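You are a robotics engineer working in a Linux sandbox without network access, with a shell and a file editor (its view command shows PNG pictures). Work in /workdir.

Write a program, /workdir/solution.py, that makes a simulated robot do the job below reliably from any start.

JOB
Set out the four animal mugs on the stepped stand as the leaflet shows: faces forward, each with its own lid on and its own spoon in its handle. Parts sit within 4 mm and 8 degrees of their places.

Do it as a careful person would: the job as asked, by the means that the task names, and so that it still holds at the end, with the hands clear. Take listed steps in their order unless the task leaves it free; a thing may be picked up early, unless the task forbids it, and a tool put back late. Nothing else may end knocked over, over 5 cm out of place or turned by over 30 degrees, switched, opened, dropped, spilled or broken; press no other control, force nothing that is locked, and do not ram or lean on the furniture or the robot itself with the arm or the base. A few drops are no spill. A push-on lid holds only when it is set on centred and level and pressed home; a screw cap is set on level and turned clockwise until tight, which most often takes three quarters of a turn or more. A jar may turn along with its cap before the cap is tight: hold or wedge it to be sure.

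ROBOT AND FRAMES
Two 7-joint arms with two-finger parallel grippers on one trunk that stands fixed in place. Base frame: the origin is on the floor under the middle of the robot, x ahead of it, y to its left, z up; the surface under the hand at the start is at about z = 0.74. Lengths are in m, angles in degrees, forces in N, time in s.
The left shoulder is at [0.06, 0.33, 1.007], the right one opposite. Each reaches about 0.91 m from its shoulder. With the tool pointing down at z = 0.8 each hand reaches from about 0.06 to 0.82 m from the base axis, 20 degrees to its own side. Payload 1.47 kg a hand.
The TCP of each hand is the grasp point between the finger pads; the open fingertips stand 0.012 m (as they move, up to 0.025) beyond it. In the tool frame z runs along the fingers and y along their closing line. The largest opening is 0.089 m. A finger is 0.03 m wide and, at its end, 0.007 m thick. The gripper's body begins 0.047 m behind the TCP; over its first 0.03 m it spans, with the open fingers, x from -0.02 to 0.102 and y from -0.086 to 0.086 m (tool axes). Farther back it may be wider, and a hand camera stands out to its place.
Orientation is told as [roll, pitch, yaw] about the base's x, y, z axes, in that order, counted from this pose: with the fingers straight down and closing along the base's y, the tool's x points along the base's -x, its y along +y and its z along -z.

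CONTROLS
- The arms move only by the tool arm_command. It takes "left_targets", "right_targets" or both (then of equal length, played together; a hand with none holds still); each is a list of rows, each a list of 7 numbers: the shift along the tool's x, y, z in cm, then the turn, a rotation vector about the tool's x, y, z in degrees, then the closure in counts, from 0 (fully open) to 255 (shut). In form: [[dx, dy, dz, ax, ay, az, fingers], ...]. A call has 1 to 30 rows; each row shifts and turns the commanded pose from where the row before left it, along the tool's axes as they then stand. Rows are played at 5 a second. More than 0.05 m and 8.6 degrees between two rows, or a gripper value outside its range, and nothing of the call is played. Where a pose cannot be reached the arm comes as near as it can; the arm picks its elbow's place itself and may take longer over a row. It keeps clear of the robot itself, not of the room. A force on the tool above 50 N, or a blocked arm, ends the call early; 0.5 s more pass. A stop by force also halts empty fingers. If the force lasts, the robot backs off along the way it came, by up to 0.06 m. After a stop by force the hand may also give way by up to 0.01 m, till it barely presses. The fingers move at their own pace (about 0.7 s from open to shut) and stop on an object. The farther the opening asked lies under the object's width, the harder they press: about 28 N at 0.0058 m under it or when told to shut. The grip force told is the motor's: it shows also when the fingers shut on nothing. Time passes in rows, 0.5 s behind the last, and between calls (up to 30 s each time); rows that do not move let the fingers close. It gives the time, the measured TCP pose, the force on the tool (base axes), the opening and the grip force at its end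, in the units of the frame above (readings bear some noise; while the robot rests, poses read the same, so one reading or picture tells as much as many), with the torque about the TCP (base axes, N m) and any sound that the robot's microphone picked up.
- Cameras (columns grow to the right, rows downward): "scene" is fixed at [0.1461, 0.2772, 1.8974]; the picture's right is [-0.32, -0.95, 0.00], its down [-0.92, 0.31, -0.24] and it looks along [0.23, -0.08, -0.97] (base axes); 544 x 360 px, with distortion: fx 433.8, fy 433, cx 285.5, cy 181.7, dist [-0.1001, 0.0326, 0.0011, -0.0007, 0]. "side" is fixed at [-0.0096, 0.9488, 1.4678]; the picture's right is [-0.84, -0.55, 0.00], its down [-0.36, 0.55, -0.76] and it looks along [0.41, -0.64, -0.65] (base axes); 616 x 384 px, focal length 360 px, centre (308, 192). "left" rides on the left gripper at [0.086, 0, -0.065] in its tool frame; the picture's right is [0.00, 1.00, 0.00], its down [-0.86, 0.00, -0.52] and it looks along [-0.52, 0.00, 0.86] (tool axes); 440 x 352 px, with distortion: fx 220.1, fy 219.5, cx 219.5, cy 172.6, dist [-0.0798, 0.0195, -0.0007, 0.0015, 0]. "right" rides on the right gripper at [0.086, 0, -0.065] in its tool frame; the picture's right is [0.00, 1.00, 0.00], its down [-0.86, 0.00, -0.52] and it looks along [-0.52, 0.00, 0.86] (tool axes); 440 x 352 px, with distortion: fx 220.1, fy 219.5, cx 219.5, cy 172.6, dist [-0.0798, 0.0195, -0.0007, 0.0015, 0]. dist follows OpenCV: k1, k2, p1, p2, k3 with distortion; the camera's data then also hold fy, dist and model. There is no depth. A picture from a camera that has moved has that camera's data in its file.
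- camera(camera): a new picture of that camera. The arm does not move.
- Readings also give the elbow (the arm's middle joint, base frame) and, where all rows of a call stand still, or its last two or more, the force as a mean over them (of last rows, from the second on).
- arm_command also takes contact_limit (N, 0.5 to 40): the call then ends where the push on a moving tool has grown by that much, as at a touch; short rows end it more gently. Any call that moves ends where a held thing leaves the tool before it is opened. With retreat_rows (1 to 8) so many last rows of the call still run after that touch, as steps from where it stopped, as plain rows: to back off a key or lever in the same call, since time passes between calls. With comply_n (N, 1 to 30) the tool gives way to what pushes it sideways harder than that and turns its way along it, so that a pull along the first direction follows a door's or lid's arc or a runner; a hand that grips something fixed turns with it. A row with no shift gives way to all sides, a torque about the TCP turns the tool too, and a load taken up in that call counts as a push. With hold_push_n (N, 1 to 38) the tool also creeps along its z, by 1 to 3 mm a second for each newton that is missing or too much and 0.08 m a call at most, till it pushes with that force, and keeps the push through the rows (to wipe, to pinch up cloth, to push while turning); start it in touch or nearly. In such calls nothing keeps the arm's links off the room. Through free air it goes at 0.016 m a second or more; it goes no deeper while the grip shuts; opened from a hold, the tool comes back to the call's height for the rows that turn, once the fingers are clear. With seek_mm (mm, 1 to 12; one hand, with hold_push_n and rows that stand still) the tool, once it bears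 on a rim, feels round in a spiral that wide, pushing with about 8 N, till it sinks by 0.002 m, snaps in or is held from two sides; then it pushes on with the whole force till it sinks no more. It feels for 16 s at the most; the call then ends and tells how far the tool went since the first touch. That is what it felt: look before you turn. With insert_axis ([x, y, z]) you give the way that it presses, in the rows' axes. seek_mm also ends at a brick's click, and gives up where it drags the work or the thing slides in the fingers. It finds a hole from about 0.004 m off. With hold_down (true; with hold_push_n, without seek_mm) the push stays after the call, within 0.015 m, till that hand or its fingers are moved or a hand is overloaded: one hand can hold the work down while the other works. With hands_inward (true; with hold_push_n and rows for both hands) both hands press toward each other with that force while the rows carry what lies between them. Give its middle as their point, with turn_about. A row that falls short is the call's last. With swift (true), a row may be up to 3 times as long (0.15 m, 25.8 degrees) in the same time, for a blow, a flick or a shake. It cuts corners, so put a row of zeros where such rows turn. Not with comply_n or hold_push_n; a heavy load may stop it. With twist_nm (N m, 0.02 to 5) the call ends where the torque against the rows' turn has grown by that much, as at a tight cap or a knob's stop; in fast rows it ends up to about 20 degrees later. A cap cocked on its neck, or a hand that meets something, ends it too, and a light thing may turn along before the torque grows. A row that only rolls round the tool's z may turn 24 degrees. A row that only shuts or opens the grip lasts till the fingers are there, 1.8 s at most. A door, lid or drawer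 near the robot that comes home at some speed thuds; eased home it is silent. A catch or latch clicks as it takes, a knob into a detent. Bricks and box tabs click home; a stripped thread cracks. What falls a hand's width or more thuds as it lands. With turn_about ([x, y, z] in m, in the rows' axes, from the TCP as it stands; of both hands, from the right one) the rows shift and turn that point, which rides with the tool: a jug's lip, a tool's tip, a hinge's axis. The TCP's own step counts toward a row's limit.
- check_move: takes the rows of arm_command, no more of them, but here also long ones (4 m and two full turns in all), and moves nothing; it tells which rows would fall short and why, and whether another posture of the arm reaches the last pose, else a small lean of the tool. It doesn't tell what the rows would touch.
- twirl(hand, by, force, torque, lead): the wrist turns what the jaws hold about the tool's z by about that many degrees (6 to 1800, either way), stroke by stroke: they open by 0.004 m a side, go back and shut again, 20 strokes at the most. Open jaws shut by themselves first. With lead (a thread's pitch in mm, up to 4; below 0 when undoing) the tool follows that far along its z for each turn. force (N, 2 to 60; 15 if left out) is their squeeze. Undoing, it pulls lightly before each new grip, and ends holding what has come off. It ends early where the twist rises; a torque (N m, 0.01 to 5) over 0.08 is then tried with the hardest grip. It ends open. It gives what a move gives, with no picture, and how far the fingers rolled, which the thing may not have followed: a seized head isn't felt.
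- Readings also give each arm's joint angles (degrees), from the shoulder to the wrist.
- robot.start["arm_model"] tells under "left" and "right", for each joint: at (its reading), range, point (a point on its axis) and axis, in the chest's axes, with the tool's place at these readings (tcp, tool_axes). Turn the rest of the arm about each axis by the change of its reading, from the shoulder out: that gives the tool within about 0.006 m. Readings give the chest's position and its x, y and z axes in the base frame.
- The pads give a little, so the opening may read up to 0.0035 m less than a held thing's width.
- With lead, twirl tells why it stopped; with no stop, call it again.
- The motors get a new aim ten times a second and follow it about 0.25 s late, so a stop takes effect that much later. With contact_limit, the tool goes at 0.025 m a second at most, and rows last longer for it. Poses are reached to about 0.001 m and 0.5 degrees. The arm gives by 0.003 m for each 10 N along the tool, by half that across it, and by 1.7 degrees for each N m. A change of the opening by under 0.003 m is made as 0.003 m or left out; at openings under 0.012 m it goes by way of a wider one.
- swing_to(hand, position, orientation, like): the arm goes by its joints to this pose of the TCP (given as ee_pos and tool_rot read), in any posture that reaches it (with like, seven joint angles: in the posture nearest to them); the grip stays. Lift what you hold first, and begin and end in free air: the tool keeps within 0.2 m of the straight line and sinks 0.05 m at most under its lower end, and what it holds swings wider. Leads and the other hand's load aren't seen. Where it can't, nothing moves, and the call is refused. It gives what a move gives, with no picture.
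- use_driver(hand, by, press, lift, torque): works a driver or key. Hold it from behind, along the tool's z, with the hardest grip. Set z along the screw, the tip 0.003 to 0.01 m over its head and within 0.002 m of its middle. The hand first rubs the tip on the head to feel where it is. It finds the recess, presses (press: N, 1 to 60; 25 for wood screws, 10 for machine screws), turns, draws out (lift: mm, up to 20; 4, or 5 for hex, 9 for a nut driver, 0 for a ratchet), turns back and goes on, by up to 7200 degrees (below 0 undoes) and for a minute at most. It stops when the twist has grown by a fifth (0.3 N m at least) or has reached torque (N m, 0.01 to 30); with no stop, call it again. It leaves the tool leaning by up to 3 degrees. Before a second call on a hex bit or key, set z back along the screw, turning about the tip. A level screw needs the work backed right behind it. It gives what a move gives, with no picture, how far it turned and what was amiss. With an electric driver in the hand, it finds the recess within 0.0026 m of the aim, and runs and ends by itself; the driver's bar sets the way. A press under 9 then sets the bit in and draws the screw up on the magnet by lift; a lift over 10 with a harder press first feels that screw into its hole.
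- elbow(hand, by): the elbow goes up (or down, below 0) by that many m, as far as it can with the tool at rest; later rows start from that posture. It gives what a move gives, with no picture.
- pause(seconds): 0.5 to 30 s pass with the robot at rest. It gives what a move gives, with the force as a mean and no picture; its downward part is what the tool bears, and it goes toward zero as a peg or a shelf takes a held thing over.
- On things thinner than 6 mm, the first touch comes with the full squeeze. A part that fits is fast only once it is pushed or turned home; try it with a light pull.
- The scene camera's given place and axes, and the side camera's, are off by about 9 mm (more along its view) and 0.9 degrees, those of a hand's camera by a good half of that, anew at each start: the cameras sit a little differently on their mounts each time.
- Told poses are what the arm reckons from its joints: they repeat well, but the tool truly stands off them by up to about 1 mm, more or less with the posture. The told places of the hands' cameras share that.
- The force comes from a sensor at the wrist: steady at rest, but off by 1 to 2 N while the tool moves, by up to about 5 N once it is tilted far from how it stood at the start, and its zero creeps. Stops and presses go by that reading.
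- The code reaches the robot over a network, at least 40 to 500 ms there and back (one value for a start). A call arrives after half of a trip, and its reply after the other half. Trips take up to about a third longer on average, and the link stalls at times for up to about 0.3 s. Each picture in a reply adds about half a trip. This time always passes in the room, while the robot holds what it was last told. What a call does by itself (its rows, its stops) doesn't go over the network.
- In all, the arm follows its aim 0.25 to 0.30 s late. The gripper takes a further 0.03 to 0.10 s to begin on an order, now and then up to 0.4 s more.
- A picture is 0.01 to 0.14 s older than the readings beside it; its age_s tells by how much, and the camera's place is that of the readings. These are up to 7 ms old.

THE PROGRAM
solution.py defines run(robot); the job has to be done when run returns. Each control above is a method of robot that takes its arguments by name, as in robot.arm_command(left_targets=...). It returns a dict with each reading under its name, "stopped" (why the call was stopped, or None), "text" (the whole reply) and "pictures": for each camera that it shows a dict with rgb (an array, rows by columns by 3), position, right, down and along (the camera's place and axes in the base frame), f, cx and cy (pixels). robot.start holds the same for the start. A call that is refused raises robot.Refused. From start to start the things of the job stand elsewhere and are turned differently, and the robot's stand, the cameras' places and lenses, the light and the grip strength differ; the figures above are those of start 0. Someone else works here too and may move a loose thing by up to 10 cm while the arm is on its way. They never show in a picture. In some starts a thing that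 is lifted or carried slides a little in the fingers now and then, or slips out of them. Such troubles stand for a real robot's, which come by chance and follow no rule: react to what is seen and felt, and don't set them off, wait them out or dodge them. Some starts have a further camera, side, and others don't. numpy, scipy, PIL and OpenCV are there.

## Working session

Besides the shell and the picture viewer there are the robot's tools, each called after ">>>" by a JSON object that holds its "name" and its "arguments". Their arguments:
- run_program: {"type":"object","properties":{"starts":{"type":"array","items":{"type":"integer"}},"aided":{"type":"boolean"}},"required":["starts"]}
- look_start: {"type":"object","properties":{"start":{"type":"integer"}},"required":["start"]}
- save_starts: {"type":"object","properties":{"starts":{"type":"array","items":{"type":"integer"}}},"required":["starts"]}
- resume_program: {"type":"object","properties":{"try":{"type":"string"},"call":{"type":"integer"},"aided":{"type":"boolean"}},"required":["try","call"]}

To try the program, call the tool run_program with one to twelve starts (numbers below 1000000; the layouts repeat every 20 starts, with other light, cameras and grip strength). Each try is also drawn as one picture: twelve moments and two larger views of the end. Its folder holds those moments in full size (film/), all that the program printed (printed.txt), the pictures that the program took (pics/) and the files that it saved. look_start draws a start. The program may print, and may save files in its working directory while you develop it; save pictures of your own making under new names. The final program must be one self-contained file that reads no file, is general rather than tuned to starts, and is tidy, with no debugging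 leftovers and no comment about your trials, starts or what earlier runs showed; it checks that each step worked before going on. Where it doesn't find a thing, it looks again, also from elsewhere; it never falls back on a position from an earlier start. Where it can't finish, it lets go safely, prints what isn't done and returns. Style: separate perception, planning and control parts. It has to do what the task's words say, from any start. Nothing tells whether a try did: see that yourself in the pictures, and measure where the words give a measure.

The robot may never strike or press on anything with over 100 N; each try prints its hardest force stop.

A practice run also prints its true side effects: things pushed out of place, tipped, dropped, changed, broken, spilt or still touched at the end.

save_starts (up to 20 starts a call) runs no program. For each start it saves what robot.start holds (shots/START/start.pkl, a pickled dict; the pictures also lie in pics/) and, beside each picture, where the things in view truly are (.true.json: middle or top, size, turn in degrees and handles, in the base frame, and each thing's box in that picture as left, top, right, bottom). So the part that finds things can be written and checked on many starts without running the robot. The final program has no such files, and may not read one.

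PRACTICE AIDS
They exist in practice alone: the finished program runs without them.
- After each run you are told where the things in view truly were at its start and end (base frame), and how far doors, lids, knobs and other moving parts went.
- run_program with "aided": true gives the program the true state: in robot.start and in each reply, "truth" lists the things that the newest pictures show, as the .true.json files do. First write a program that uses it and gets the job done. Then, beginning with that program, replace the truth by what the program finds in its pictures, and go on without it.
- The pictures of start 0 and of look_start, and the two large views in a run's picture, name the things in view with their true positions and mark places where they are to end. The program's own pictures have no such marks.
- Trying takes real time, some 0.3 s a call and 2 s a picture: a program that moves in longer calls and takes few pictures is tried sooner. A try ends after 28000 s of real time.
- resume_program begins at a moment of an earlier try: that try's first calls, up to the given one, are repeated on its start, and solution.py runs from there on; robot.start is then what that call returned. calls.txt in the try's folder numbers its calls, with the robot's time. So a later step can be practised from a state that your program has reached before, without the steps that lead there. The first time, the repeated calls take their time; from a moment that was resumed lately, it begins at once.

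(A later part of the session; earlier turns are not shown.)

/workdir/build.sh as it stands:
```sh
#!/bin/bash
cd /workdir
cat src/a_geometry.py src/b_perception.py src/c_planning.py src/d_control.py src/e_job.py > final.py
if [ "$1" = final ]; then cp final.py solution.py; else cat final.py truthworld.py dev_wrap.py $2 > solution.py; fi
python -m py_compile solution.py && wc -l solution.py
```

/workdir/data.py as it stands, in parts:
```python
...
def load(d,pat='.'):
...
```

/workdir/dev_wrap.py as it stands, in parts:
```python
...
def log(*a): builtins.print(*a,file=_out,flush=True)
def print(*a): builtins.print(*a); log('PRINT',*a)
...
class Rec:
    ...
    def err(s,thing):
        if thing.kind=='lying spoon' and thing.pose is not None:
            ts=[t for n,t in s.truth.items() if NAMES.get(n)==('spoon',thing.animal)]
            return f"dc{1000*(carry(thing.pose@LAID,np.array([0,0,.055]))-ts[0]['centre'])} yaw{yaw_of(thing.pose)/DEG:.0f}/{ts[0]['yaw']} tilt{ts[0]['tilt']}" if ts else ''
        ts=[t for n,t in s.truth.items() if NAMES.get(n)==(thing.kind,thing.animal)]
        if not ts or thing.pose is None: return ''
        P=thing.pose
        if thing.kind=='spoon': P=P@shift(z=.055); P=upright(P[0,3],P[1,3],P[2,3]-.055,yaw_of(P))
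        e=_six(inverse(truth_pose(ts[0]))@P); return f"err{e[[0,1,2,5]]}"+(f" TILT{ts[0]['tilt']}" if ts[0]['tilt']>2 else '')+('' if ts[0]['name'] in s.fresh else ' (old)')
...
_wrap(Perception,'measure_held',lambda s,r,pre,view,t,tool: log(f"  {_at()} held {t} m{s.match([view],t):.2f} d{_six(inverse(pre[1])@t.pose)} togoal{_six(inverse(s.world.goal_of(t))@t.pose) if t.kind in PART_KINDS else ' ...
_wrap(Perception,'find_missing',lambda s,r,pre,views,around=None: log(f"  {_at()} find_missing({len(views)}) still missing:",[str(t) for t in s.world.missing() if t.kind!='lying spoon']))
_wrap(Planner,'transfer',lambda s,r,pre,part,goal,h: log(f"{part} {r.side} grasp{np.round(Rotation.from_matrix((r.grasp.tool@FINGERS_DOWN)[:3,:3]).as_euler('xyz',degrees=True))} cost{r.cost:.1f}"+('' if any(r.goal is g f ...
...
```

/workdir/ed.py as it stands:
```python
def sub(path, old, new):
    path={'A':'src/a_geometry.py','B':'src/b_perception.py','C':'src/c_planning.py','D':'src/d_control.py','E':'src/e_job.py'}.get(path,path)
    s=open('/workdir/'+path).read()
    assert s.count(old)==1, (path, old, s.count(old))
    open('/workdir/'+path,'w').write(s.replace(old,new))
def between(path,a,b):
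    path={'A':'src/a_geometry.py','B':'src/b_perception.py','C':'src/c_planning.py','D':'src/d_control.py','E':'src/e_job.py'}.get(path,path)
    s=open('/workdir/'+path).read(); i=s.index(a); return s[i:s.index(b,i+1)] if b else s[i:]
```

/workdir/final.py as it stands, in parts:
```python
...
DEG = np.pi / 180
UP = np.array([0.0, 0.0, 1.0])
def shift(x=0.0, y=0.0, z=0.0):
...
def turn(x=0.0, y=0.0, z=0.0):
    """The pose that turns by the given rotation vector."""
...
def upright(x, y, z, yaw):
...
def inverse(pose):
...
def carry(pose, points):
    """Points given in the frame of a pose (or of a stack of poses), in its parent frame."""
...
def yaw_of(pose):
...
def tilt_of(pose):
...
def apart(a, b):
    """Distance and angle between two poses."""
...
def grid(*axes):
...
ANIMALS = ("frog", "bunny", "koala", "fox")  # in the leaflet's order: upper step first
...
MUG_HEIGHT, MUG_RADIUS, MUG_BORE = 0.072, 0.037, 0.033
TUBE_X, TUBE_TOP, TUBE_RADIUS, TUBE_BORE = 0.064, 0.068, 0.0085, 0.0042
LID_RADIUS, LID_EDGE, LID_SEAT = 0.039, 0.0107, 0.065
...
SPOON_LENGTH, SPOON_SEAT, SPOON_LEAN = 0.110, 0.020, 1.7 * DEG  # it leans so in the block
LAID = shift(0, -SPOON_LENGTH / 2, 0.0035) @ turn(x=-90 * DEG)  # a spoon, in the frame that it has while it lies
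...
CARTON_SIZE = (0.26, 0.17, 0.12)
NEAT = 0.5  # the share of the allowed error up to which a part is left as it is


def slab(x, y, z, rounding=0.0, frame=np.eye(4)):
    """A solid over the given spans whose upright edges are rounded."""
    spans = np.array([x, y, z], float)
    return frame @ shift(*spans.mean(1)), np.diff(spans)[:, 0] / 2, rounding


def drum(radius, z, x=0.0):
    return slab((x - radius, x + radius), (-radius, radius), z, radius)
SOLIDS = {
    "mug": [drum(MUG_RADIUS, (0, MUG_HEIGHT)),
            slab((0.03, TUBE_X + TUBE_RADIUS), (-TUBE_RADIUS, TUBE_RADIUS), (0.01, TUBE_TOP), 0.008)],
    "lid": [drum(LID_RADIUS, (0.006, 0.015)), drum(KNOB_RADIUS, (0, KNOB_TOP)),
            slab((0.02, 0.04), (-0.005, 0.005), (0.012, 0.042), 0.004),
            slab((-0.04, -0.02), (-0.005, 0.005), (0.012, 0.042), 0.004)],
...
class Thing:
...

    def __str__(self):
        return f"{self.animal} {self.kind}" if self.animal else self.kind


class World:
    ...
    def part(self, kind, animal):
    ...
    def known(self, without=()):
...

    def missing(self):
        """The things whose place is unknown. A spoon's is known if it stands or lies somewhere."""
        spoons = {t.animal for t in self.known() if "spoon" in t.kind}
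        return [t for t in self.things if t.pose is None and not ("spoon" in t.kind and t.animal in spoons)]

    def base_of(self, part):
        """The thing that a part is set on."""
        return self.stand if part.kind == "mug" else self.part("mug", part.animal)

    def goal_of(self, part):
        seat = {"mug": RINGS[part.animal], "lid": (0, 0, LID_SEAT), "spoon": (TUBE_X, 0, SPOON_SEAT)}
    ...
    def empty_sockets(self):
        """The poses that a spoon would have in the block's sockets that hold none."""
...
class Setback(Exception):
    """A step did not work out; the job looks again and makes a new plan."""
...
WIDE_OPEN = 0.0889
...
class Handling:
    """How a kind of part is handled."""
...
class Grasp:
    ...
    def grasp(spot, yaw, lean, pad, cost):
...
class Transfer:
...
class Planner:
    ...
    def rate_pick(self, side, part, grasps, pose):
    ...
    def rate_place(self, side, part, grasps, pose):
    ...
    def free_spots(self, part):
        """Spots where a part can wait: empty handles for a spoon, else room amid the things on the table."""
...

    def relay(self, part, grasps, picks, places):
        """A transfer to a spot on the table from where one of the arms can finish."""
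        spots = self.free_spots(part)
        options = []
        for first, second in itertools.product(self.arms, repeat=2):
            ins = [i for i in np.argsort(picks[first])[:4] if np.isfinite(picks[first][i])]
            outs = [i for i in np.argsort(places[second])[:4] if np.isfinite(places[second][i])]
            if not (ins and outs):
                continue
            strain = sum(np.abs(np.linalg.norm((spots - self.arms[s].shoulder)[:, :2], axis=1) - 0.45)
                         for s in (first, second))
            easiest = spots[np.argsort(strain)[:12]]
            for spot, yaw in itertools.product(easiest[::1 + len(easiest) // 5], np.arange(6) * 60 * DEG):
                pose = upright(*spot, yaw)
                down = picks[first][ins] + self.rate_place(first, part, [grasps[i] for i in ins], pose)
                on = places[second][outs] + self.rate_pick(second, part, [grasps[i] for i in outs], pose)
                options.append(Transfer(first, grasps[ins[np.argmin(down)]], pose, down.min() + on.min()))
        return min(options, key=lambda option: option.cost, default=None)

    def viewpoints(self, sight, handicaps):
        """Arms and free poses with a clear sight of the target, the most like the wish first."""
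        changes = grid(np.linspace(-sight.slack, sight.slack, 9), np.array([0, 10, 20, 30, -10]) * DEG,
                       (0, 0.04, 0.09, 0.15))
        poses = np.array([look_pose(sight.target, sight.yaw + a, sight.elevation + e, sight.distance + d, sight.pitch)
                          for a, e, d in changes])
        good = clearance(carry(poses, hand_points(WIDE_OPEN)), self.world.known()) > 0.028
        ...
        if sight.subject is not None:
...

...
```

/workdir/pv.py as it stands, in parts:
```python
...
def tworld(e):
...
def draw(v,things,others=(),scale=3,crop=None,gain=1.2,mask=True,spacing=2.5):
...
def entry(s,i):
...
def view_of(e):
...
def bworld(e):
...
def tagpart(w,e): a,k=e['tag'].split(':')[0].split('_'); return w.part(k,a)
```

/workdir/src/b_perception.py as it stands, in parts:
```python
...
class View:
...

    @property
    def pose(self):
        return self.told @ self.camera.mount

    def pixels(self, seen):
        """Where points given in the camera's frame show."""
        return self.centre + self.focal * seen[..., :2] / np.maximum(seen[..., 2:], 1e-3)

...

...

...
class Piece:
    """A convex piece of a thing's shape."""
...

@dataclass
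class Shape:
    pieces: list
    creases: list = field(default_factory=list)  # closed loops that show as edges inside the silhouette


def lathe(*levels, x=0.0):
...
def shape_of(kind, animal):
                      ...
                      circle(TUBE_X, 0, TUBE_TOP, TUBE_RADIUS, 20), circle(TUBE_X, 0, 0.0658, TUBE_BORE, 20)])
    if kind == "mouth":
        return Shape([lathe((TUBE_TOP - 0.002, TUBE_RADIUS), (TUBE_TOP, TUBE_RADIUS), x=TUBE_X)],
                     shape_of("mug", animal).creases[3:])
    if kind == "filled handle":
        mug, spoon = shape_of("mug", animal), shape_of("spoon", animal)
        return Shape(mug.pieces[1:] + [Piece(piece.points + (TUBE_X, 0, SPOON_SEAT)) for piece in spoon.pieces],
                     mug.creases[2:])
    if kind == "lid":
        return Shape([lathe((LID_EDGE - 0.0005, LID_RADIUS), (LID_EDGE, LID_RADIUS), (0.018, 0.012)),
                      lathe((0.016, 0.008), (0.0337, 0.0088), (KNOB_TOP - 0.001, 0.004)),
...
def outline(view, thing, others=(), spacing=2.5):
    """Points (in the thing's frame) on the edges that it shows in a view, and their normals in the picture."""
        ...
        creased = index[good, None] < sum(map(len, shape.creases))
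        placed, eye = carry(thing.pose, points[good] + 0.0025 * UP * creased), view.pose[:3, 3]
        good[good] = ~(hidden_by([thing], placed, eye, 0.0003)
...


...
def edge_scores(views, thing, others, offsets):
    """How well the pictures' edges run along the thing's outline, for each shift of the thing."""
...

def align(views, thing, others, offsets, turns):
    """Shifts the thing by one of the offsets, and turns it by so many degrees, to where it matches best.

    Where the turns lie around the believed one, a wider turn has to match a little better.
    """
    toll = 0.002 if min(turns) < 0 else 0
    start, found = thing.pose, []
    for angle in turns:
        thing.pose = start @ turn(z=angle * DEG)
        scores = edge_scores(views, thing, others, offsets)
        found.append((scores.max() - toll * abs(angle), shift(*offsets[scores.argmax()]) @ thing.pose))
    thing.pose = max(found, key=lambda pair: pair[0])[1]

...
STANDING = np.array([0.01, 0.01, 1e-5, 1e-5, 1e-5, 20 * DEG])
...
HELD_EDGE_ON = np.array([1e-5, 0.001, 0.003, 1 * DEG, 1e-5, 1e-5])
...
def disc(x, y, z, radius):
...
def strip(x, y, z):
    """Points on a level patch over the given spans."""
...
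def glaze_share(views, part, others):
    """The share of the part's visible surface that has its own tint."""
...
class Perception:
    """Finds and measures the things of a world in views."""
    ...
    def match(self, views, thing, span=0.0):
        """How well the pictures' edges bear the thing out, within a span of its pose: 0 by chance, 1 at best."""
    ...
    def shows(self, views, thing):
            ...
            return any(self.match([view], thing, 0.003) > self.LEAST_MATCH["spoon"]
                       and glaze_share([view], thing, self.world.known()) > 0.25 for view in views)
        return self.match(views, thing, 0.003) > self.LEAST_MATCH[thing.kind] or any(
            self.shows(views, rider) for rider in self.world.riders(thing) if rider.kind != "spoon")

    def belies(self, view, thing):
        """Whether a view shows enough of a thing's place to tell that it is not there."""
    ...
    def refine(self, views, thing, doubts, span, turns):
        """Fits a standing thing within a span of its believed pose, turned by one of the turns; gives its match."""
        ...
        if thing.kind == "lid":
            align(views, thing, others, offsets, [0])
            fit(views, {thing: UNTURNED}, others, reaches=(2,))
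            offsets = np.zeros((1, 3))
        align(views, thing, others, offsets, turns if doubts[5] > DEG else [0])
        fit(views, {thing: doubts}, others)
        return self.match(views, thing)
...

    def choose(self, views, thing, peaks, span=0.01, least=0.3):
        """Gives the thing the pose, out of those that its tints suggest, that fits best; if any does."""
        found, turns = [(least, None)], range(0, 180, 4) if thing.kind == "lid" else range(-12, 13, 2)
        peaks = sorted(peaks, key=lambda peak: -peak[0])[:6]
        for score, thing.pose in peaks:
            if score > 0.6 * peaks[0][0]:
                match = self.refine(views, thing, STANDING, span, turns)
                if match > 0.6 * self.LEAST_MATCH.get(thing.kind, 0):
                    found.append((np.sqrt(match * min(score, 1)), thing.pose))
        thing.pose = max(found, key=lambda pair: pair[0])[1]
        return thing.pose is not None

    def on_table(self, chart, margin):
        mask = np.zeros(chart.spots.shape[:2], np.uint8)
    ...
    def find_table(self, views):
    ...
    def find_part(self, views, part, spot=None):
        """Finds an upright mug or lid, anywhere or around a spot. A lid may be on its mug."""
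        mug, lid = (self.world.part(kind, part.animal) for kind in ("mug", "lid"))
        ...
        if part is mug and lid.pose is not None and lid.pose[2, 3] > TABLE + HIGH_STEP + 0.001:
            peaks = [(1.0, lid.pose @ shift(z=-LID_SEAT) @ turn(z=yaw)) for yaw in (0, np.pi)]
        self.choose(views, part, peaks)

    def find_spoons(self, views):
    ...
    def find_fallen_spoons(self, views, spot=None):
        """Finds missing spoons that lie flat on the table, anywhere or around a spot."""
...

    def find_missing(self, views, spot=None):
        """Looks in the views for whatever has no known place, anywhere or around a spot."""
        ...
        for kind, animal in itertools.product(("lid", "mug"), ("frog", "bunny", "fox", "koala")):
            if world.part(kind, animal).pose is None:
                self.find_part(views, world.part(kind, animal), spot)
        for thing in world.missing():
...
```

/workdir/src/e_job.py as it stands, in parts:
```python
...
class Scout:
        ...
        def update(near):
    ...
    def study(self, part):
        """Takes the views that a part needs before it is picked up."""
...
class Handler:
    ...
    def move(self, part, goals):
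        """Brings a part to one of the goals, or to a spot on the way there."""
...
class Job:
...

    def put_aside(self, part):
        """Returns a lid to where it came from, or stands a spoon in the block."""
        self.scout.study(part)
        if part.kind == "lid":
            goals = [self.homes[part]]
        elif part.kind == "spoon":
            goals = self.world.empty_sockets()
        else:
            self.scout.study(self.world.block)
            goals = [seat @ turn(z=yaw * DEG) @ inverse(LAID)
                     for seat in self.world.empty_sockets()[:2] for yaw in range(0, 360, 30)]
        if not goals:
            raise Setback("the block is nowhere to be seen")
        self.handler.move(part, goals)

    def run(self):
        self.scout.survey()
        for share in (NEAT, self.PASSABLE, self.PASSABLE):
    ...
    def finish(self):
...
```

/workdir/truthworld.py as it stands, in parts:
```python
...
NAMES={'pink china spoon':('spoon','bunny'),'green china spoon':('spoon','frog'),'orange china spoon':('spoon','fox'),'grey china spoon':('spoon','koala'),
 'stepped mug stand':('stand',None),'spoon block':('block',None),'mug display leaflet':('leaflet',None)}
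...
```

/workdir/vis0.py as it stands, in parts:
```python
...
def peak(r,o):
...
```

View /workdir/v/x.png

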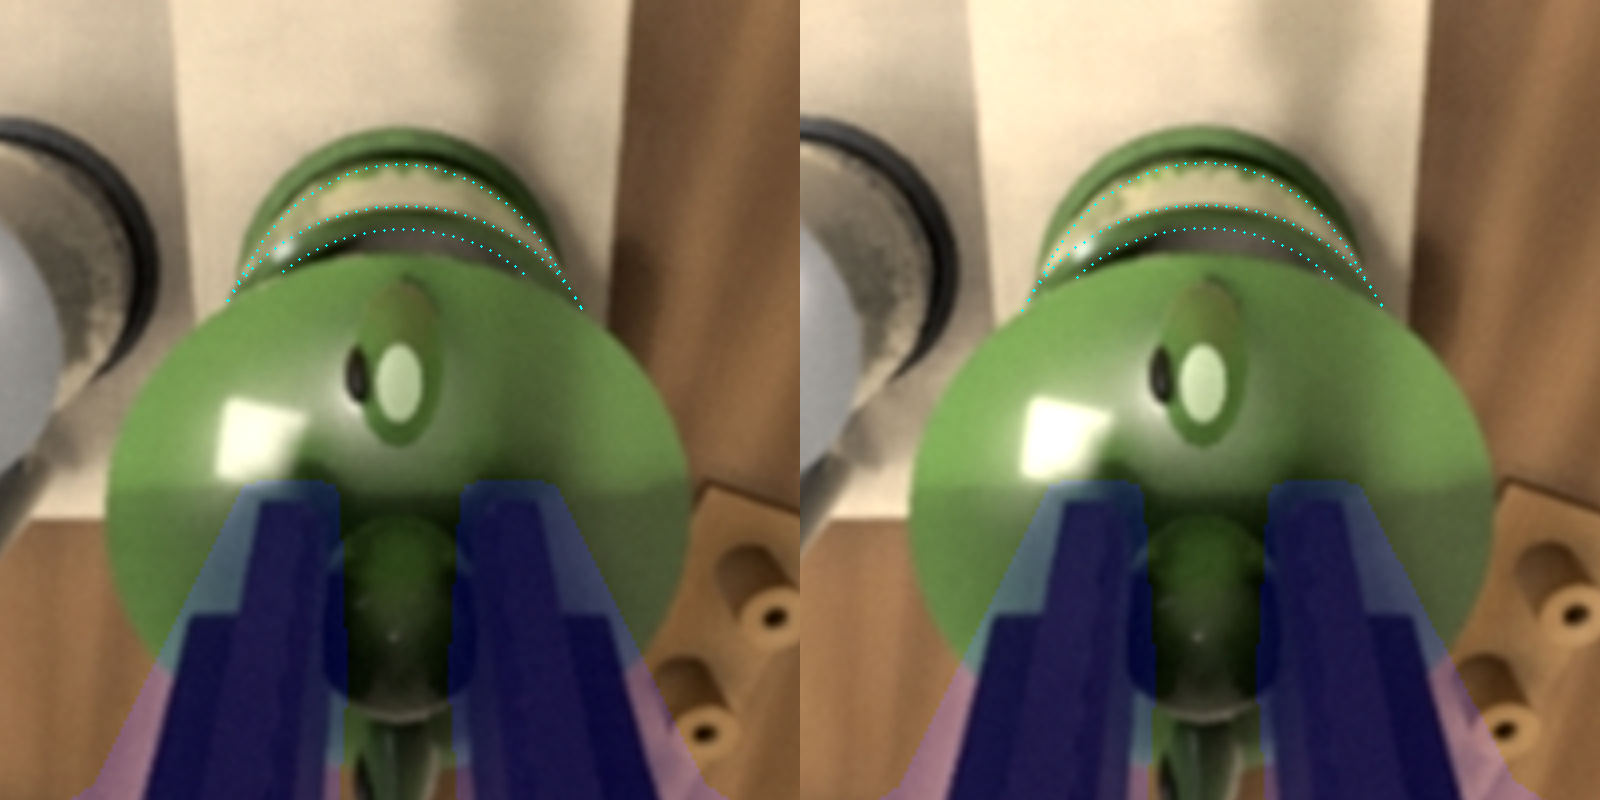

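```bash
cd /workdir && export OMP_NUM_THREADS=1 OPENBLAS_NUM_THREADS=1; python - <<'E'
from ed import *
sub('B','''def align(views, thing, others, offsets, turns):
    """Shifts the thing by one of the offsets, and turns it by so many degrees, to where it matches best.

    Where the turns lie around the believed one, a wider turn has to match a little better.
    """
    toll = 0.002 if min(turns) < 0 else 0
    start, found = thing.pose, []
    for angle in turns:
        thing.pose = start @ turn(z=angle * DEG)
        scores = edge_scores(views, thing, others, offsets)
''','''def align(views, thing, others, offsets, turns, doubt=np.inf):
    """Shifts the thing by one of the offsets, and turns it by so many degrees, to where it matches best.

    A shift as long as the doubt, and a wide turn where the turns lie around the believed one, have to match better.
    """
    toll = 0.002 if min(turns) < 0 else 0
    start, found = thing.pose, []
    for angle in turns:
        thing.pose = start @ turn(z=angle * DEG)
        scores = edge_scores(views, thing, others, offsets) - 0.035 * np.linalg.norm(offsets, axis=1) / doubt
''')
sub('B','''            align(views, thing, others, offsets, [0])
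''','''            align(views, thing, others, offsets, [0], doubts[0])
''')
sub('B','''        align(views, thing, others, offsets, turns if doubts[5] > DEG else [0])
''','''        align(views, thing, others, offsets, turns if doubts[5] > DEG else [0], doubts[0])
''')
sub('B','''    if kind == "mouth":
''','''    if kind == "handle":
        return Shape(shape_of("mug", animal).pieces[1:], shape_of("mug", animal).creases[2:])
    if kind == "mouth":
''')
sub('B','''        mug, spoon = shape_of("mug", animal), shape_of("spoon", animal)
        return Shape(mug.pieces[1:] + [Piece(piece.points + (TUBE_X, 0, SPOON_SEAT)) for piece in spoon.pieces],
                     mug.creases[2:])
''','''        handle, spoon = shape_of("handle", animal), shape_of("spoon", animal)
        return Shape(handle.pieces + [Piece(piece.points + (TUBE_X, 0, SPOON_SEAT)) for piece in spoon.pieces],
                     handle.creases)
''')
E
cat > t_hc.py <<'E'
from pv import *
import sys
out=[]
for d in sorted(glob.glob('runs/024*')+glob.glob('runs/023*'))[int(sys.argv[1])::2]:
    n=len(pickle.load(open(d+'/log.pkl','rb'))[1])
    for i in range(18,n-1):
        e=entry(d,i); tag=e['tag']
        if ':' not in tag or 'find_again' in tag: continue
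        w=bworld(entry(d,i+1)); tw=tworld(e); part=tagpart(w,e); mug=w.part('mug',part.animal); tm=tw.part('mug',part.animal)
        if part.kind!='mug' and not('verify' in tag or 'watch' in tag): continue
        if mug.pose is None or M.apart(mug.pose,tm.pose)[0]>.003 or M.apart(mug.pose,tm.pose)[1]>.05: continue
        v=view_of(e); P=M.Perception(w); row=[]; keep=mug.pose
        for a in (0,10,17,-17,30,90):
            mug.pose=keep@M.turn(z=a*M.DEG)
            h=M.Thing('handle',mug.animal,mug.pose)
            row.append((len(M.outline(v,h,w.known())[0]),P.match([v],h,0.002)))
        out.append((d,i,part.kind+':'+tag.split(':')[1],mug.animal,np.array(row)))
pickle.dump(out,open(f'hc{sys.argv[1]}.pkl','wb'))
E
(python t_hc.py 0 & python t_hc.py 1; wait); cat > t_x.py <<'E'
import pickle,numpy as np,collections
np.set_printoptions(precision=2,suppress=True,linewidth=200)
o=pickle.load(open('hc0.pkl','rb'))+pickle.load(open('hc1.pkl','rb'))
G=collections.defaultdict(list)
for r in o: G[r[2]].append(r)
for k,v in G.items():
    A=np.array([r[4] for r in v]); print(k,len(v),'count',np.percentile(A[:,0,0],[0,10,50,90]))
    for j,a in enumerate((0,10,17,-17,30,90)):
        s=A[:,j,0]>40
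        if s.any(): print('   ',a,s.sum(),np.percentile(A[s,j,1],[0,2,10,50,90,98,100]))
E
python t_x.py
```

```text
mug:move/reach_for 110 count [29.  33.  36.5 41. ]
    0 12 [0.33 0.33 0.36 0.53 0.6  0.63 0.64]
    10 13 [-0.02 -0.01  0.    0.04  0.08  0.12  0.13]
    17 13 [0.04 0.05 0.06 0.09 0.13 0.15 0.15]
    -17 9 [0.01 0.02 0.03 0.06 0.12 0.12 0.12]
    30 12 [0.02 0.02 0.02 0.05 0.13 0.13 0.13]
    90 2 [0.04 0.04 0.04 0.04 0.04 0.05 0.05]
mug:move/set_down/watch 105 count [55. 60. 70. 82.]
    0 105 [0.21 0.32 0.37 0.5  0.57 0.63 0.69]
    10 105 [-0.09 -0.06 -0.03  0.06  0.18  0.25  0.29]
    17 105 [-0.01  0.01  0.03  0.1   0.17  0.2   0.33]
    -17 105 [-0.04 -0.03  0.02  0.09  0.2   0.25  0.28]
    30 105 [-0.05 -0.03  0.01  0.07  0.13  0.18  0.24]
    90 39 [-0.02 -0.01  0.01  0.11  0.19  0.24  0.29]
mug:move/verify 101 count [23. 32. 36. 40.]
    0 6 [0.4  0.4  0.41 0.46 0.49 0.49 0.49]
    10 8 [-0.    0.    0.02  0.06  0.08  0.1   0.1 ]
    17 8 [0.05 0.05 0.07 0.1  0.2  0.2  0.2 ]
    -17 4 [0.01 0.01 0.02 0.05 0.1  0.12 0.12]
    30 7 [0.01 0.01 0.05 0.08 0.14 0.18 0.19]
    90 1 [0.02 0.02 0.02 0.02 0.02 0.02 0.02]
lid:move/set_down/watch 192 count [ 0.  13.1 36.  49. ]
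    0 80 [0.27 0.3  0.33 0.43 0.51 0.54 0.57]
    10 80 [-0.03 -0.02 -0.    0.04  0.09  0.11  0.12]
    17 79 [0.01 0.02 0.04 0.09 0.14 0.17 0.22]
    -17 79 [0.   0.04 0.05 0.08 0.12 0.15 0.25]
    30 70 [-0.05 -0.04 -0.03  0.03  0.14  0.16  0.18]
lid:move/verify 97 count [20. 20. 21. 22.]
spoon:move/set_down/watch 193 count [ 7. 16. 18. 24.]
    90 56 [-0.07 -0.05 -0.03  0.02  0.12  0.26  0.28]
spoon:move/verify/study_spoon 94 count [11. 12. 15. 16.]
spoon:move/verify 47 count [15.  18.  19.  19.4]
```

```bash
cd /workdir && cat > t_x.py <<'E'
import pickle,numpy as np,collections
np.set_printoptions(precision=2,suppress=True,linewidth=200)
o=pickle.load(open('hc0.pkl','rb'))+pickle.load(open('hc1.pkl','rb'))
G=collections.defaultdict(list)
for r in o: G[r[2]].append(r)
for k,v in G.items():
    A=np.array([r[4] for r in v]); print(k,len(v))
    for j,a in enumerate((0,10,17,-17,30,90)):
        s=A[:,j,0]>15
        if s.any() and a in (0,17,30): print('   ',a,s.sum(),np.percentile(A[s,j,1],[0,2,10,50,90,98,100]))
low=sorted([(round(r[4][0,1],2),int(r[4][0,0]),r[0][5:],r[1],r[2],r[3]) for r in o if r[4][0,0]>15])[:14]
for l in low: print(l)
E
python t_x.py
```

```text
mug:move/reach_for 110
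    0 110 [0.33 0.36 0.4  0.49 0.56 0.59 0.64]
    17 110 [-0.02  0.    0.03  0.07  0.14  0.19  0.2 ]
    30 110 [-0.02 -0.01  0.01  0.03  0.1   0.13  0.15]
mug:move/set_down/watch 105
    0 105 [0.21 0.32 0.37 0.5  0.57 0.63 0.69]
    17 105 [-0.01  0.01  0.03  0.1   0.17  0.2   0.33]
    30 105 [-0.05 -0.03  0.01  0.07  0.13  0.18  0.24]
mug:move/verify 101
    0 101 [0.23 0.29 0.33 0.4  0.47 0.49 0.49]
    17 101 [-0.04 -0.03 -0.    0.07  0.14  0.19  0.2 ]
    30 101 [-0.06 -0.04  0.    0.09  0.19  0.23  0.28]
lid:move/set_down/watch 192
    0 161 [0.07 0.26 0.32 0.4  0.49 0.53 0.57]
    17 159 [-0.01  0.02  0.05  0.1   0.15  0.19  0.22]
    30 159 [-0.05 -0.04 -0.02  0.07  0.14  0.17  0.19]
lid:move/verify 97
    0 97 [0.21 0.25 0.29 0.34 0.38 0.42 0.42]
    17 97 [-0.04 -0.03  0.02  0.1   0.14  0.15  0.16]
    30 92 [-0.08 -0.05 -0.02  0.04  0.1   0.12  0.14]
spoon:move/set_down/watch 193
    0 180 [0.14 0.18 0.21 0.27 0.35 0.37 0.38]
    17 189 [-0.07 -0.04 -0.    0.07  0.13  0.19  0.25]
    30 190 [-0.08 -0.05 -0.    0.07  0.15  0.19  0.21]
spoon:move/verify/study_spoon 94
    0 36 [0.14 0.16 0.19 0.23 0.26 0.28 0.33]
spoon:move/verify 47
    0 46 [0.13 0.14 0.21 0.28 0.32 0.34 0.35]
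    17 47 [-0.04 -0.03 -0.    0.04  0.08  0.14  0.19]
    30 47 [-0.04 -0.04  0.    0.06  0.13  0.17  0.17]
(np.float64(0.07), 17, '023_start329', 73, 'lid:move/set_down/watch', 'fox')
(np.float64(0.12), 16, '024_start340', 56, 'lid:move/set_down/watch', 'koala')
(np.float64(0.13), 19, '024_start338', 93, 'spoon:move/verify', 'koala')
(np.float64(0.14), 16, '023_start327', 83, 'spoon:move/verify/study_spoon', 'bunny')
(np.float64(0.14), 16, '024_start338', 72, 'lid:move/set_down/watch', 'fox')
(np.float64(0.14), 19, '024_start340', 85, 'spoon:move/verify', 'koala')
(np.float64(0.14), 23, '024_start337', 91, 'spoon:move/set_down/watch', 'fox')
(np.float64(0.15), 20, '023_start327', 82, 'spoon:move/set_down/watch', 'bunny')
(np.float64(0.17), 16, '024_start338', 80, 'spoon:move/verify/study_spoon', 'frog')
(np.float64(0.17), 20, '023_start333', 92, 'spoon:move/set_down/watch', 'fox')
(np.float64(0.18), 16, '023_start330', 80, 'spoon:move/verify/study_spoon', 'bunny')
(np.float64(0.18), 18, '024_start337', 85, 'spoon:move/verify', 'koala')
(np.float64(0.18), 20, '023_start332', 83, 'spoon:move/set_down/watch', 'bunny')
(np.float64(0.18), 22, '024_start338', 99, 'spoon:move/set_down/watch', 'fox')
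```

```bash
cd /workdir && grep -h "choose .* lying spoon" runs/02[01]*/dev.txt | sed 's/  */ /g' | head -20; grep -n "LAID\|lying spoon\|\"spoon\" in" src/*.py | cut -c1-170
```

```text
 n331 p70 choose frog lying spoon [0.46, 0.42, 0.32] none
 n334 p71 choose frog lying spoon [0.33, 0.31, 0.28] none
 n337 p72 choose frog lying spoon [0.24, 0.22, 0.22] none
 n378 p82 choose frog lying spoon [0.21, 0.21, 0.2] none
 n440 p94 choose frog lying spoon [0.23, 0.21, 0.2] none
 n505 p105 choose frog lying spoon [0.6, 0.59, 0.57] m0.23
 n505 p105 choose koala lying spoon [1.15, 0.76, 0.71] m0.63
 n658 p136 choose fox lying spoon [0.38, 0.36, 0.34] none
 n661 p137 choose fox lying spoon [0.29, 0.25, 0.24] none
 n664 p138 choose fox lying spoon [0.23, 0.21, 0.18] none
 n705 p148 choose fox lying spoon [0.5, 0.34, 0.33] m0.54
 n743 p156 choose fox lying spoon [0.76, 0.61, 0.55] m0.55
 n857 p182 choose frog lying spoon [0.37, 0.31, 0.29] m0.37
 n391 p85 choose frog lying spoon [0.72, 0.68, 0.59] m0.36
 n549 p118 choose koala lying spoon [1.07, 0.76, 0.71] m0.65
 n673 p143 choose fox lying spoon [0.56, 0.5, 0.49] m0.60
 n354 p76 choose frog lying spoon [0.43, 0.42, 0.4] m0.50
 n494 p102 choose koala lying spoon [1.06, 0.73, 0.69] m0.57
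 n609 p127 choose fox lying spoon [0.37, 0.34, 0.33] none
 n612 p128 choose fox lying spoon [0.29, 0.25, 0.24] none
src/a_geometry.py:123:LAID = shift(0, -SPOON_LENGTH / 2, 0.0035) @ turn(x=-90 * DEG)  # a spoon, in the frame that it has while it lies
src/a_geometry.py:155:SOLIDS["lying spoon"] = [(LAID @ frame, half, rounding) for frame, half, rounding in SOLIDS["spoon"]]
src/a_geometry.py:193:        self.things += [Thing("lying spoon", animal) for animal in ANIMALS]  # stands in for a spoon that has fallen
src/a_geometry.py:204:        spoons = {t.animal for t in self.known() if "spoon" in t.kind}
src/a_geometry.py:205:        return [t for t in self.things if t.pose is None and not ("spoon" in t.kind and t.animal in spoons)]
src/b_perception.py:204:    if kind == "lying spoon":
src/b_perception.py:205:        return Shape([Piece(carry(LAID, piece.points)) for piece in shape_of("spoon", animal).pieces])
src/b_perception.py:369:    if kind == "lying spoon":
src/b_perception.py:498:    LEAST_MATCH = {"mug": 0.33, "lid": 0.28, "spoon": 0.12, "lying spoon": 0.25, "stand": 0.4, "block": 0.21}
src/b_perception.py:577:        if "spoon" in part.kind:
src/b_perception.py:689:        for spoon in [thing for thing in self.world.missing() if thing.kind == "lying spoon"]:
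src/c_planning.py:107:            "lying spoon": Handling(0.0063, 0.031, 0.055, 0.038, 0.08, 0.05)}
src/c_planning.py:134:    # A lying spoon is taken by its stem. To stand it up, the hand leans, and grips with the pads' lowest corners.
src/c_planning.py:199:            gap, lowest = 1.0, 0.005 * (part.kind == "lying spoon")  # the fingers all but touch what it lies on
src/e_job.py:117:            if "spoon" in thing.kind or near is None:
src/e_job.py:191:        elif part.kind in ("lying spoon", "block") and part.pose is not None:
src/e_job.py:205:        if part.kind == "lying spoon" and tilt_of(part.pose) > 45 * DEG:
src/e_job.py:207:            part.pose, lying.pose = lying.pose @ LAID, None
src/e_job.py:211:        elif "spoon" in part.kind:
src/e_job.py:300:        for probe in self.PROBES if "spoon" in part.kind else (0, 0, 0):
src/e_job.py:308:                part.pose = goal if "spoon" in part.kind else upright(*part.pose[:2, 3], goal[2, 3], yaw_of(part.pose))
src/e_job.py:336:        if "spoon" in part.kind:
src/e_job.py:393:                    self.put_aside(self.world.part("lying spoon", part.animal))
src/e_job.py:415:            goals = [seat @ turn(z=yaw * DEG) @ inverse(LAID)
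```

```bash
cd /workdir && cp -r src old/src_v5 && python - <<'E'
from ed import *
# geometry
sub('A','''LAID = shift(0, -SPOON_LENGTH / 2, 0.0035) @ turn(x=-90 * DEG)  # a spoon, in the frame that it has while it lies
''','')
sub('A','''NEAT = 0.5  # the share of the allowed error up to which a part is left as it is
''','''NEAT = 0.5  # the share of the allowed error up to which a part is left as it is

# While a part lies on its side, a thing of another kind stands in for it. That thing's frame is level, with y from
# the part's foot to its top. FALLEN gives the part's own kind, and its pose in that frame.
SPOON_LAID = shift(0, -SPOON_LENGTH / 2, 0.0035) @ turn(x=-90 * DEG)
MUG_LAID = shift(0, -MUG_HEIGHT / 2, MUG_RADIUS) @ turn(x=-90 * DEG)
MUG_ROLL = np.arcsin((MUG_RADIUS - TUBE_RADIUS) / TUBE_X)  # it rolls until it rests on its handle
FALLEN = {"lying spoon": ("spoon", SPOON_LAID), "face-up mug": ("mug", MUG_LAID @ turn(z=MUG_ROLL)),
          "face-down mug": ("mug", MUG_LAID @ turn(z=np.pi - MUG_ROLL))}
''')
sub('A','''SOLIDS["lying spoon"] = [(LAID @ frame, half, rounding) for frame, half, rounding in SOLIDS["spoon"]]
''','''SOLIDS.update({kind: [(laid @ frame, half, rounding) for frame, half, rounding in SOLIDS[sort]]
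               for kind, (sort, laid) in FALLEN.items()})
''')
sub('A','''    def __str__(self):
        return f"{self.animal} {self.kind}"''','''    @property
    def sort(self):
        """Its kind, whether it stands or lies."""
        return FALLEN[self.kind][0] if self.kind in FALLEN else self.kind

    def __str__(self):
        return f"{self.animal} {self.kind}"''')
sub('A','''        self.things += [Thing("lying spoon", animal) for animal in ANIMALS]  # stands in for a spoon that has fallen
''','''        self.things += [Thing(kind, animal) for kind in FALLEN for animal in ANIMALS]
''')
sub('A',between('A','    def missing(self):','    def base_of'),'''    def missing(self):
        """The things whose place is unknown. A part's is known if it stands or lies somewhere."""
        found = {(t.sort, t.animal) for t in self.known()}
        return [t for t in self.things if (t.sort, t.animal) not in found]

    def stand_in(self, part):
        """The thing that stands in for a part that has fallen over."""
        return next(t for t in self.known() if (t.sort, t.animal) == (part.kind, part.animal))

''')
# perception
sub('B','''    creases: list = field(default_factory=list)  # closed loops that show as edges inside the silhouette
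''','''    creases: list = field(default_factory=list)  # closed loops that show as edges inside the silhouette
    up: np.ndarray = field(default_factory=lambda: UP)  # the side from which the creases show
''')
sub('B','''    if kind == "lying spoon":
        return Shape([Piece(carry(LAID, piece.points)) for piece in shape_of("spoon", animal).pieces])
''','''    if kind in FALLEN:
        sort, laid = FALLEN[kind]
        return Shape([Piece(carry(laid, piece.points)) for piece in shape_of(sort, animal).pieces],
                     [carry(laid, loop) for loop in shape_of(sort, animal).creases], laid[:3, 2])
''')
sub('B','points[good] + 0.0025 * UP * creased','points[good] + 0.0025 * shape.up * creased')
sub('B','''    if kind == "lid":
        return [(animal, 1.0, disc(0, 0, 0.013, 0.033))''','''    if kind in ("face-up mug", "face-down mug"):
        x, _, z = carry(FALLEN[kind][1], np.array([TUBE_X, 0, 0]))
        return [(animal, 0.8, strip((-0.024, 0.024), (-0.028, 0.012), MUG_RADIUS)),
                (animal, 0.4, strip((x, x), (-0.02, 0.028), z)),
                (animal, -0.5, strip((-x, -x), (-0.03, 0.03), MUG_RADIUS)),
                (animal, -0.5, grid(np.arange(-0.03, 0.031, 0.01), (-0.064, 0.064), [MUG_RADIUS]))]
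    if kind == "lid":
        return [(animal, 1.0, disc(0, 0, 0.013, 0.033))''')
sub('B','''    LEAST_MATCH = {"mug": 0.33, "lid": 0.28, "spoon": 0.12, "lying spoon": 0.25, "stand": 0.4, "block": 0.21}
''','''    LEAST_MATCH = {"mug": 0.33, "face-up mug": 0.33, "face-down mug": 0.33, "handle": 0.2, "lid": 0.28,
                   "spoon": 0.12, "lying spoon": 0.25, "stand": 0.4, "block": 0.21}
''')
sub('B','''                       and glaze_share([view], thing, self.world.known()) > 0.25 for view in views)
        return self.match''','''                       and glaze_share([view], thing, self.world.known()) > 0.25 for view in views)
        if thing.kind == "mug" and self.lacks_handle(views, thing):
            return False
        return self.match''')
sub('B','''    def belies(self, view, thing):''','''    def lacks_handle(self, views, mug):
        """Whether the views that show the place of a mug's handle well enough show no handle there."""
        handle = Thing("handle", mug.animal, mug.pose)
        matches = [self.match([view], handle, 0.002) for view in views
                   if len(outline(view, handle, self.world.known())[0]) > 24]
        return max(matches, default=1.0) < self.LEAST_MATCH["handle"]

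    def belies(self, view, thing):''')
sub('B','''        if "spoon" in part.kind:
            doubts = HELD_EDGE_ON''','''        if part.kind == "spoon" or part.kind in FALLEN:
            doubts = HELD_EDGE_ON''')
sub('B',between('B','    def choose(self','    def on_table'),'''    def choose(self, views, thing, peaks, span=0.01, least=0.3):
        """Gives the thing the pose, out of those that its tints suggest, that fits best, if any does; and its merit."""
        found, turns = [(least, None)], range(0, 180, 4) if thing.kind == "lid" else range(-12, 13, 2)
        peaks = sorted(peaks, key=lambda peak: -peak[0])[:6]
        for score, thing.pose in peaks:
            if score > 0.6 * peaks[0][0]:
                match = self.refine(views, thing, STANDING, span, turns)
                if match > self.LEAST_MATCH.get(thing.kind, 0) * (1 if thing.animal else 0.6):
                    found.append((np.sqrt(match * min(score, 1)), thing.pose))
        merit, thing.pose = max(found, key=lambda pair: pair[0])
        return 0.0 if thing.pose is None else merit

''')
sub('B','''        """Finds an upright mug or lid, anywhere or around a spot. A lid may be on its mug."""''',
 '''        """Finds a mug or a lid, anywhere or around a spot; gives the merit of its pose. A lid may be on its mug."""''')
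sub('B','''            peaks = [(1.0, lid.pose @ shift(z=-LID_SEAT) @ turn(z=yaw)) for yaw in (0, np.pi)]
        self.choose(views, part, peaks)
''','''            peaks = [(1.0, lid.pose @ shift(z=-LID_SEAT) @ turn(z=yaw * DEG)) for yaw in (0, 180, -24, 24, 156, 204)]
        return self.choose(views, part, peaks)
''')
sub('B','''    def find_missing(self, views, spot=None):''','''    def find_fallen_mugs(self, views, spot=None):
        """Finds missing mugs that lie on their side, anywhere or around a spot."""
        for mug in [thing for thing in self.world.missing() if thing.kind == "mug"]:
            found = []
            for lying in (self.world.part(kind, mug.animal) for kind in ("face-up mug", "face-down mug")):
                found.append((self.find_part(views, lying, spot), lying, lying.pose))
                lying.pose = None
            _, lying, lying.pose = max(found, key=lambda option: option[0])

    def find_missing(self, views, spot=None):''')
sub('B','''            if world.part(kind, animal).pose is None:
                self.find_part''','''            if world.part(kind, animal) in world.missing():
                self.find_part''')
# planning
sub('C','''            "lying spoon": Handling(0.0063, 0.031, 0.055, 0.038, 0.08, 0.05)}''',
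'''            "lying spoon": Handling(0.0063, 0.031, 0.055, 0.038, 0.08, 0.05),
            **dict.fromkeys(("face-up mug", "face-down mug"), Handling(0.074, WIDE_OPEN, 0.06, 0.015, 0.1, 0.04))}''')
sub('C',between('C','    # A lying spoon is taken','@dataclass\nclass Transfer'),'''    # To stand a lying part up, the hand leans toward its top, and grips with the pads' lowest corners.
    if kind == "lying spoon":
        return [grasp((0, y, 0.0033), 90 * side, lean * side, (-0.0135 * side * (lean > 0), 0, tip - 0.0018), -lean / 12)
                for side in (1, -1) for y, lean in ((0, 0), (-0.02, 0), (-0.04, 0), (0.01, 24), (0.01, 36), (0.01, 45))]
    return [grasp((0, y, MUG_RADIUS), 90 * side, lean * side, (-0.005 * side * np.sign(lean), 0, tip - 0.009), 0)
            for side in (1, -1) for y, lean in ((-0.01, -20), (-0.01, 0), (0, 0), (0.007, 34), (0.007, 45), (0.007, 56))]


''')
sub('C',between('C','    def relay(self','    def viewpoints'),'''    def resting_poses(self, part, sides):
        """Level poses at a few free spots that the given arms reach with ease."""
        spots = self.free_spots(part)
        strain = sum(np.abs(np.linalg.norm((spots - self.arms[s].shoulder)[:, :2], axis=1) - 0.45) for s in sides)
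        easiest = spots[np.argsort(strain)[:12]]
        return [upright(*spot, yaw * DEG) for spot in easiest[::1 + len(easiest) // 5] for yaw in range(0, 360, 60)]

    def relay(self, part, grasps, picks, places):
        """A transfer to a spot on the table from where one of the arms can finish."""
        options = []
        for first, second in itertools.product(self.arms, repeat=2):
            ins = [i for i in np.argsort(picks[first])[:4] if np.isfinite(picks[first][i])]
            outs = [i for i in np.argsort(places[second])[:4] if np.isfinite(places[second][i])]
            for pose in self.resting_poses(part, (first, second)) if ins and outs else []:
                down = picks[first][ins] + self.rate_place(first, part, [grasps[i] for i in ins], pose)
                on = places[second][outs] + self.rate_pick(second, part, [grasps[i] for i in outs], pose)
                options.append(Transfer(first, grasps[ins[np.argmin(down)]], pose, down.min() + on.min()))
        return min(options, key=lambda option: option.cost, default=None)

''')
# job
sub('E','''            if "spoon" in thing.kind or near is None:
                self.perception.find_fallen_spoons(views, near)
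''','''            if thing.sort == "mug" or near is None:
                self.perception.find_fallen_mugs(views, near)
            if thing.sort == "spoon" or near is None:
                self.perception.find_fallen_spoons(views, near)
''')
sub('E','''        elif part.kind in ("lying spoon", "block") and part.pose is not None:''','''        elif part.kind in ("block", *FALLEN) and part.pose is not None:''')
sub('E','''        if part.kind == "lying spoon" and tilt_of(part.pose) > 45 * DEG:
            lying, part = part, self.world.part("spoon", part.animal)
            part.pose, lying.pose = lying.pose @ LAID, None
''','''        if part.kind in FALLEN and tilt_of(part.pose) > 45 * DEG:
            lying, part = part, self.world.part(part.sort, part.animal)
            part.pose, lying.pose = lying.pose @ FALLEN[lying.kind][1], None
''')
sub('E','''        elif "spoon" in part.kind:
            self.study(part)''','''        elif part.kind in ("spoon", *FALLEN):
            self.study(part)''')
sub('E','''self.PROBES if "spoon" in part.kind else''','''self.PROBES if part.sort == "spoon" else''')
sub('E','''                part.pose = goal if "spoon" in part.kind else upright(*part.pose[:2, 3], goal[2, 3], yaw_of(part.pose))
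''','''                seen = part.kind in ("mug", "lid")  # these stay where they were last seen, the others settle
                part.pose = upright(*part.pose[:2, 3], goal[2, 3], yaw_of(part.pose)) if seen else goal
''')
sub('E','''        if "spoon" in part.kind:
            return -0.006 < height < 0.018  # deep enough in its hole to slide home
''','''        if part.sort == "spoon":
            return -0.006 < height < 0.018  # deep enough in its hole to slide home
        if part.kind in FALLEN:
            return abs(height) < 0.008
''')
sub('E','self.put_aside(self.world.part("lying spoon", part.animal))','self.put_aside(self.world.stand_in(part))')
sub('E',between('E','    def put_aside(self','        self.handler.move(part, goals)'),'''    def put_aside(self, part):
        """Returns a lid to where it came from, stands a spoon in the block, or a fallen mug on the table."""
        self.scout.study(part)
        if part.kind == "lid":
            goals = [self.homes[part]]
        elif part.kind == "spoon":
            goals = self.world.empty_sockets()
        elif part.kind == "lying spoon":
            self.scout.study(self.world.block)
            goals = [seat @ turn(z=yaw * DEG) @ inverse(SPOON_LAID)
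                     for seat in self.world.empty_sockets()[:2] for yaw in range(0, 360, 30)]
        else:
            goals = [pose @ inverse(FALLEN[part.kind][1])
                     for side in self.rig.hands for pose in self.rig.planner.resting_poses(part, [side])]
        if not goals:
            raise Setback(f"there is no place for the {part}")
''')
sub('dev_wrap.py','thing.pose@LAID','thing.pose@SPOON_LAID')
sub('dev_wrap.py',"if t.kind!='lying spoon'","if t.kind not in FALLEN")
sub('dev_wrap.py',"        ts=[t for n,t in s.truth.items() if NAMES.get(n)==(thing.kind,thing.animal)]\n","""        if thing.kind in FALLEN and thing.pose is not None:
            ts=[t for n,t in s.truth.items() if NAMES.get(n)==('mug',thing.animal)]
            return f"dc{1000*(carry(thing.pose@FALLEN[thing.kind][1],np.array([.0175,0,.036]))-ts[0]['centre'])} dh{1000*(carry(thing.pose@FALLEN[thing.kind][1],np.array([.064,0,.039]))-ts[0]['handles'][0])} tilt{ts[0]['tilt']}" if ts else ''
        ts=[t for n,t in s.truth.items() if NAMES.get(n)==(thing.kind,thing.animal)]\n""")
E
./build.sh; export OMP_NUM_THREADS=1 OPENBLAS_NUM_THREADS=1; cat > t_x.py <<'E'
from pv import *
np.set_printoptions(precision=3,suppress=True,linewidth=200)
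es=[entry(342,i) for i in (20,21,22,23)]; vs=[view_of(e) for e in es]
w=bworld(es[-1]); P=M.Perception(w); P.find_table([view_of(entry(342,i)) for i in range(10)])
ch=P.choose
def c2(views,t,peaks,*a,**k):
    r=ch(views,t,peaks,*a,**k); print(t,[(round(float(s),2),p[:2,3],round(np.degrees(M.yaw_of(p)))) for s,p in sorted(peaks,key=lambda p:-p[0])[:2]],r,t.pose is not None and (P.match(views,t),t.pose[:3,3],np.degrees(M.yaw_of(t.pose)))); return r
P.choose=c2
for n in (2,3,4):
    for t in w.things:
        if t.sort=='mug' and t.animal=='frog': t.pose=None
    t0=time.time(); P.find_fallen_mugs(vs[:n],np.array([.537,.453])); print(time.time()-t0)
t=w.stand_in(w.part('mug','frog')); print(t, M.carry(t.pose@M.FALLEN[t.kind][1],np.array([[.0175,0,.036],[.064,0,.039]])),es[0]['truth']['frog mug'])
ims=[draw(v,[t],w.known(),scale=4,crop=(np.array([.621,.508,.775]),60),mask=False) for v in vs]
cv2.imwrite('v/x.png',np.vstack([np.hstack(ims[:2]),np.hstack(ims[2:])]))
E
python t_x.py
```

```text
2110 solution.py
frog face-up mug [(1.15, array([0.633, 0.521]), -110), (1.1, array([0.609, 0.501]), 40)] 0.6952523812341164 (np.float64(0.48337587361170914), array([0.625, 0.522, 0.74 ]), np.float64(-105.88616001153757))
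frog face-down mug [(1.13, array([0.633, 0.521]), 70), (1.1, array([0.613, 0.497]), -140)] 0.6168487062197634 (np.float64(0.380502326364996), array([0.624, 0.522, 0.74 ]), np.float64(75.49035659545505))
1.6867668628692627
frog face-up mug [(1.13, array([0.633, 0.521]), -110), (1.07, array([0.613, 0.493]), 60)] 0.7084535871254312 (np.float64(0.5019064851108909), array([0.625, 0.522, 0.74 ]), np.float64(-105.57241247172121))
frog face-down mug [(1.09, array([0.633, 0.521]), 70), (1.07, array([0.621, 0.489]), -100)] 0.6262198766422764 (np.float64(0.39215133390186785), array([0.625, 0.522, 0.74 ]), np.float64(76.22695740760832))
2.2444093227386475
frog face-up mug [(1.14, array([0.633, 0.521]), -110), (1.07, array([0.613, 0.493]), 60)] 0.7111414630810137 (np.float64(0.5057221805130048), array([0.625, 0.522, 0.74 ]), np.float64(-105.516802001029))
frog face-down mug [(1.11, array([0.633, 0.521]), 70), (1.07, array([0.617, 0.493]), -110)] 0.6210239655608438 (np.float64(0.38567076580091614), array([0.625, 0.522, 0.74 ]), np.float64(77.50558391397344))
2.789654016494751
frog face-up mug [[0.621 0.507 0.769]
 [0.612 0.466 0.748]] {'name': 'frog mug', 'centre': [0.621, 0.508, 0.769], 'size': [0.11, 0.073, 0.072], 'yaw': -106.0, 'tilt': 91, 'foot_top_z': [0.712, 0.827], 'handles': [[0.615, 0.466, 0.748]]}
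```

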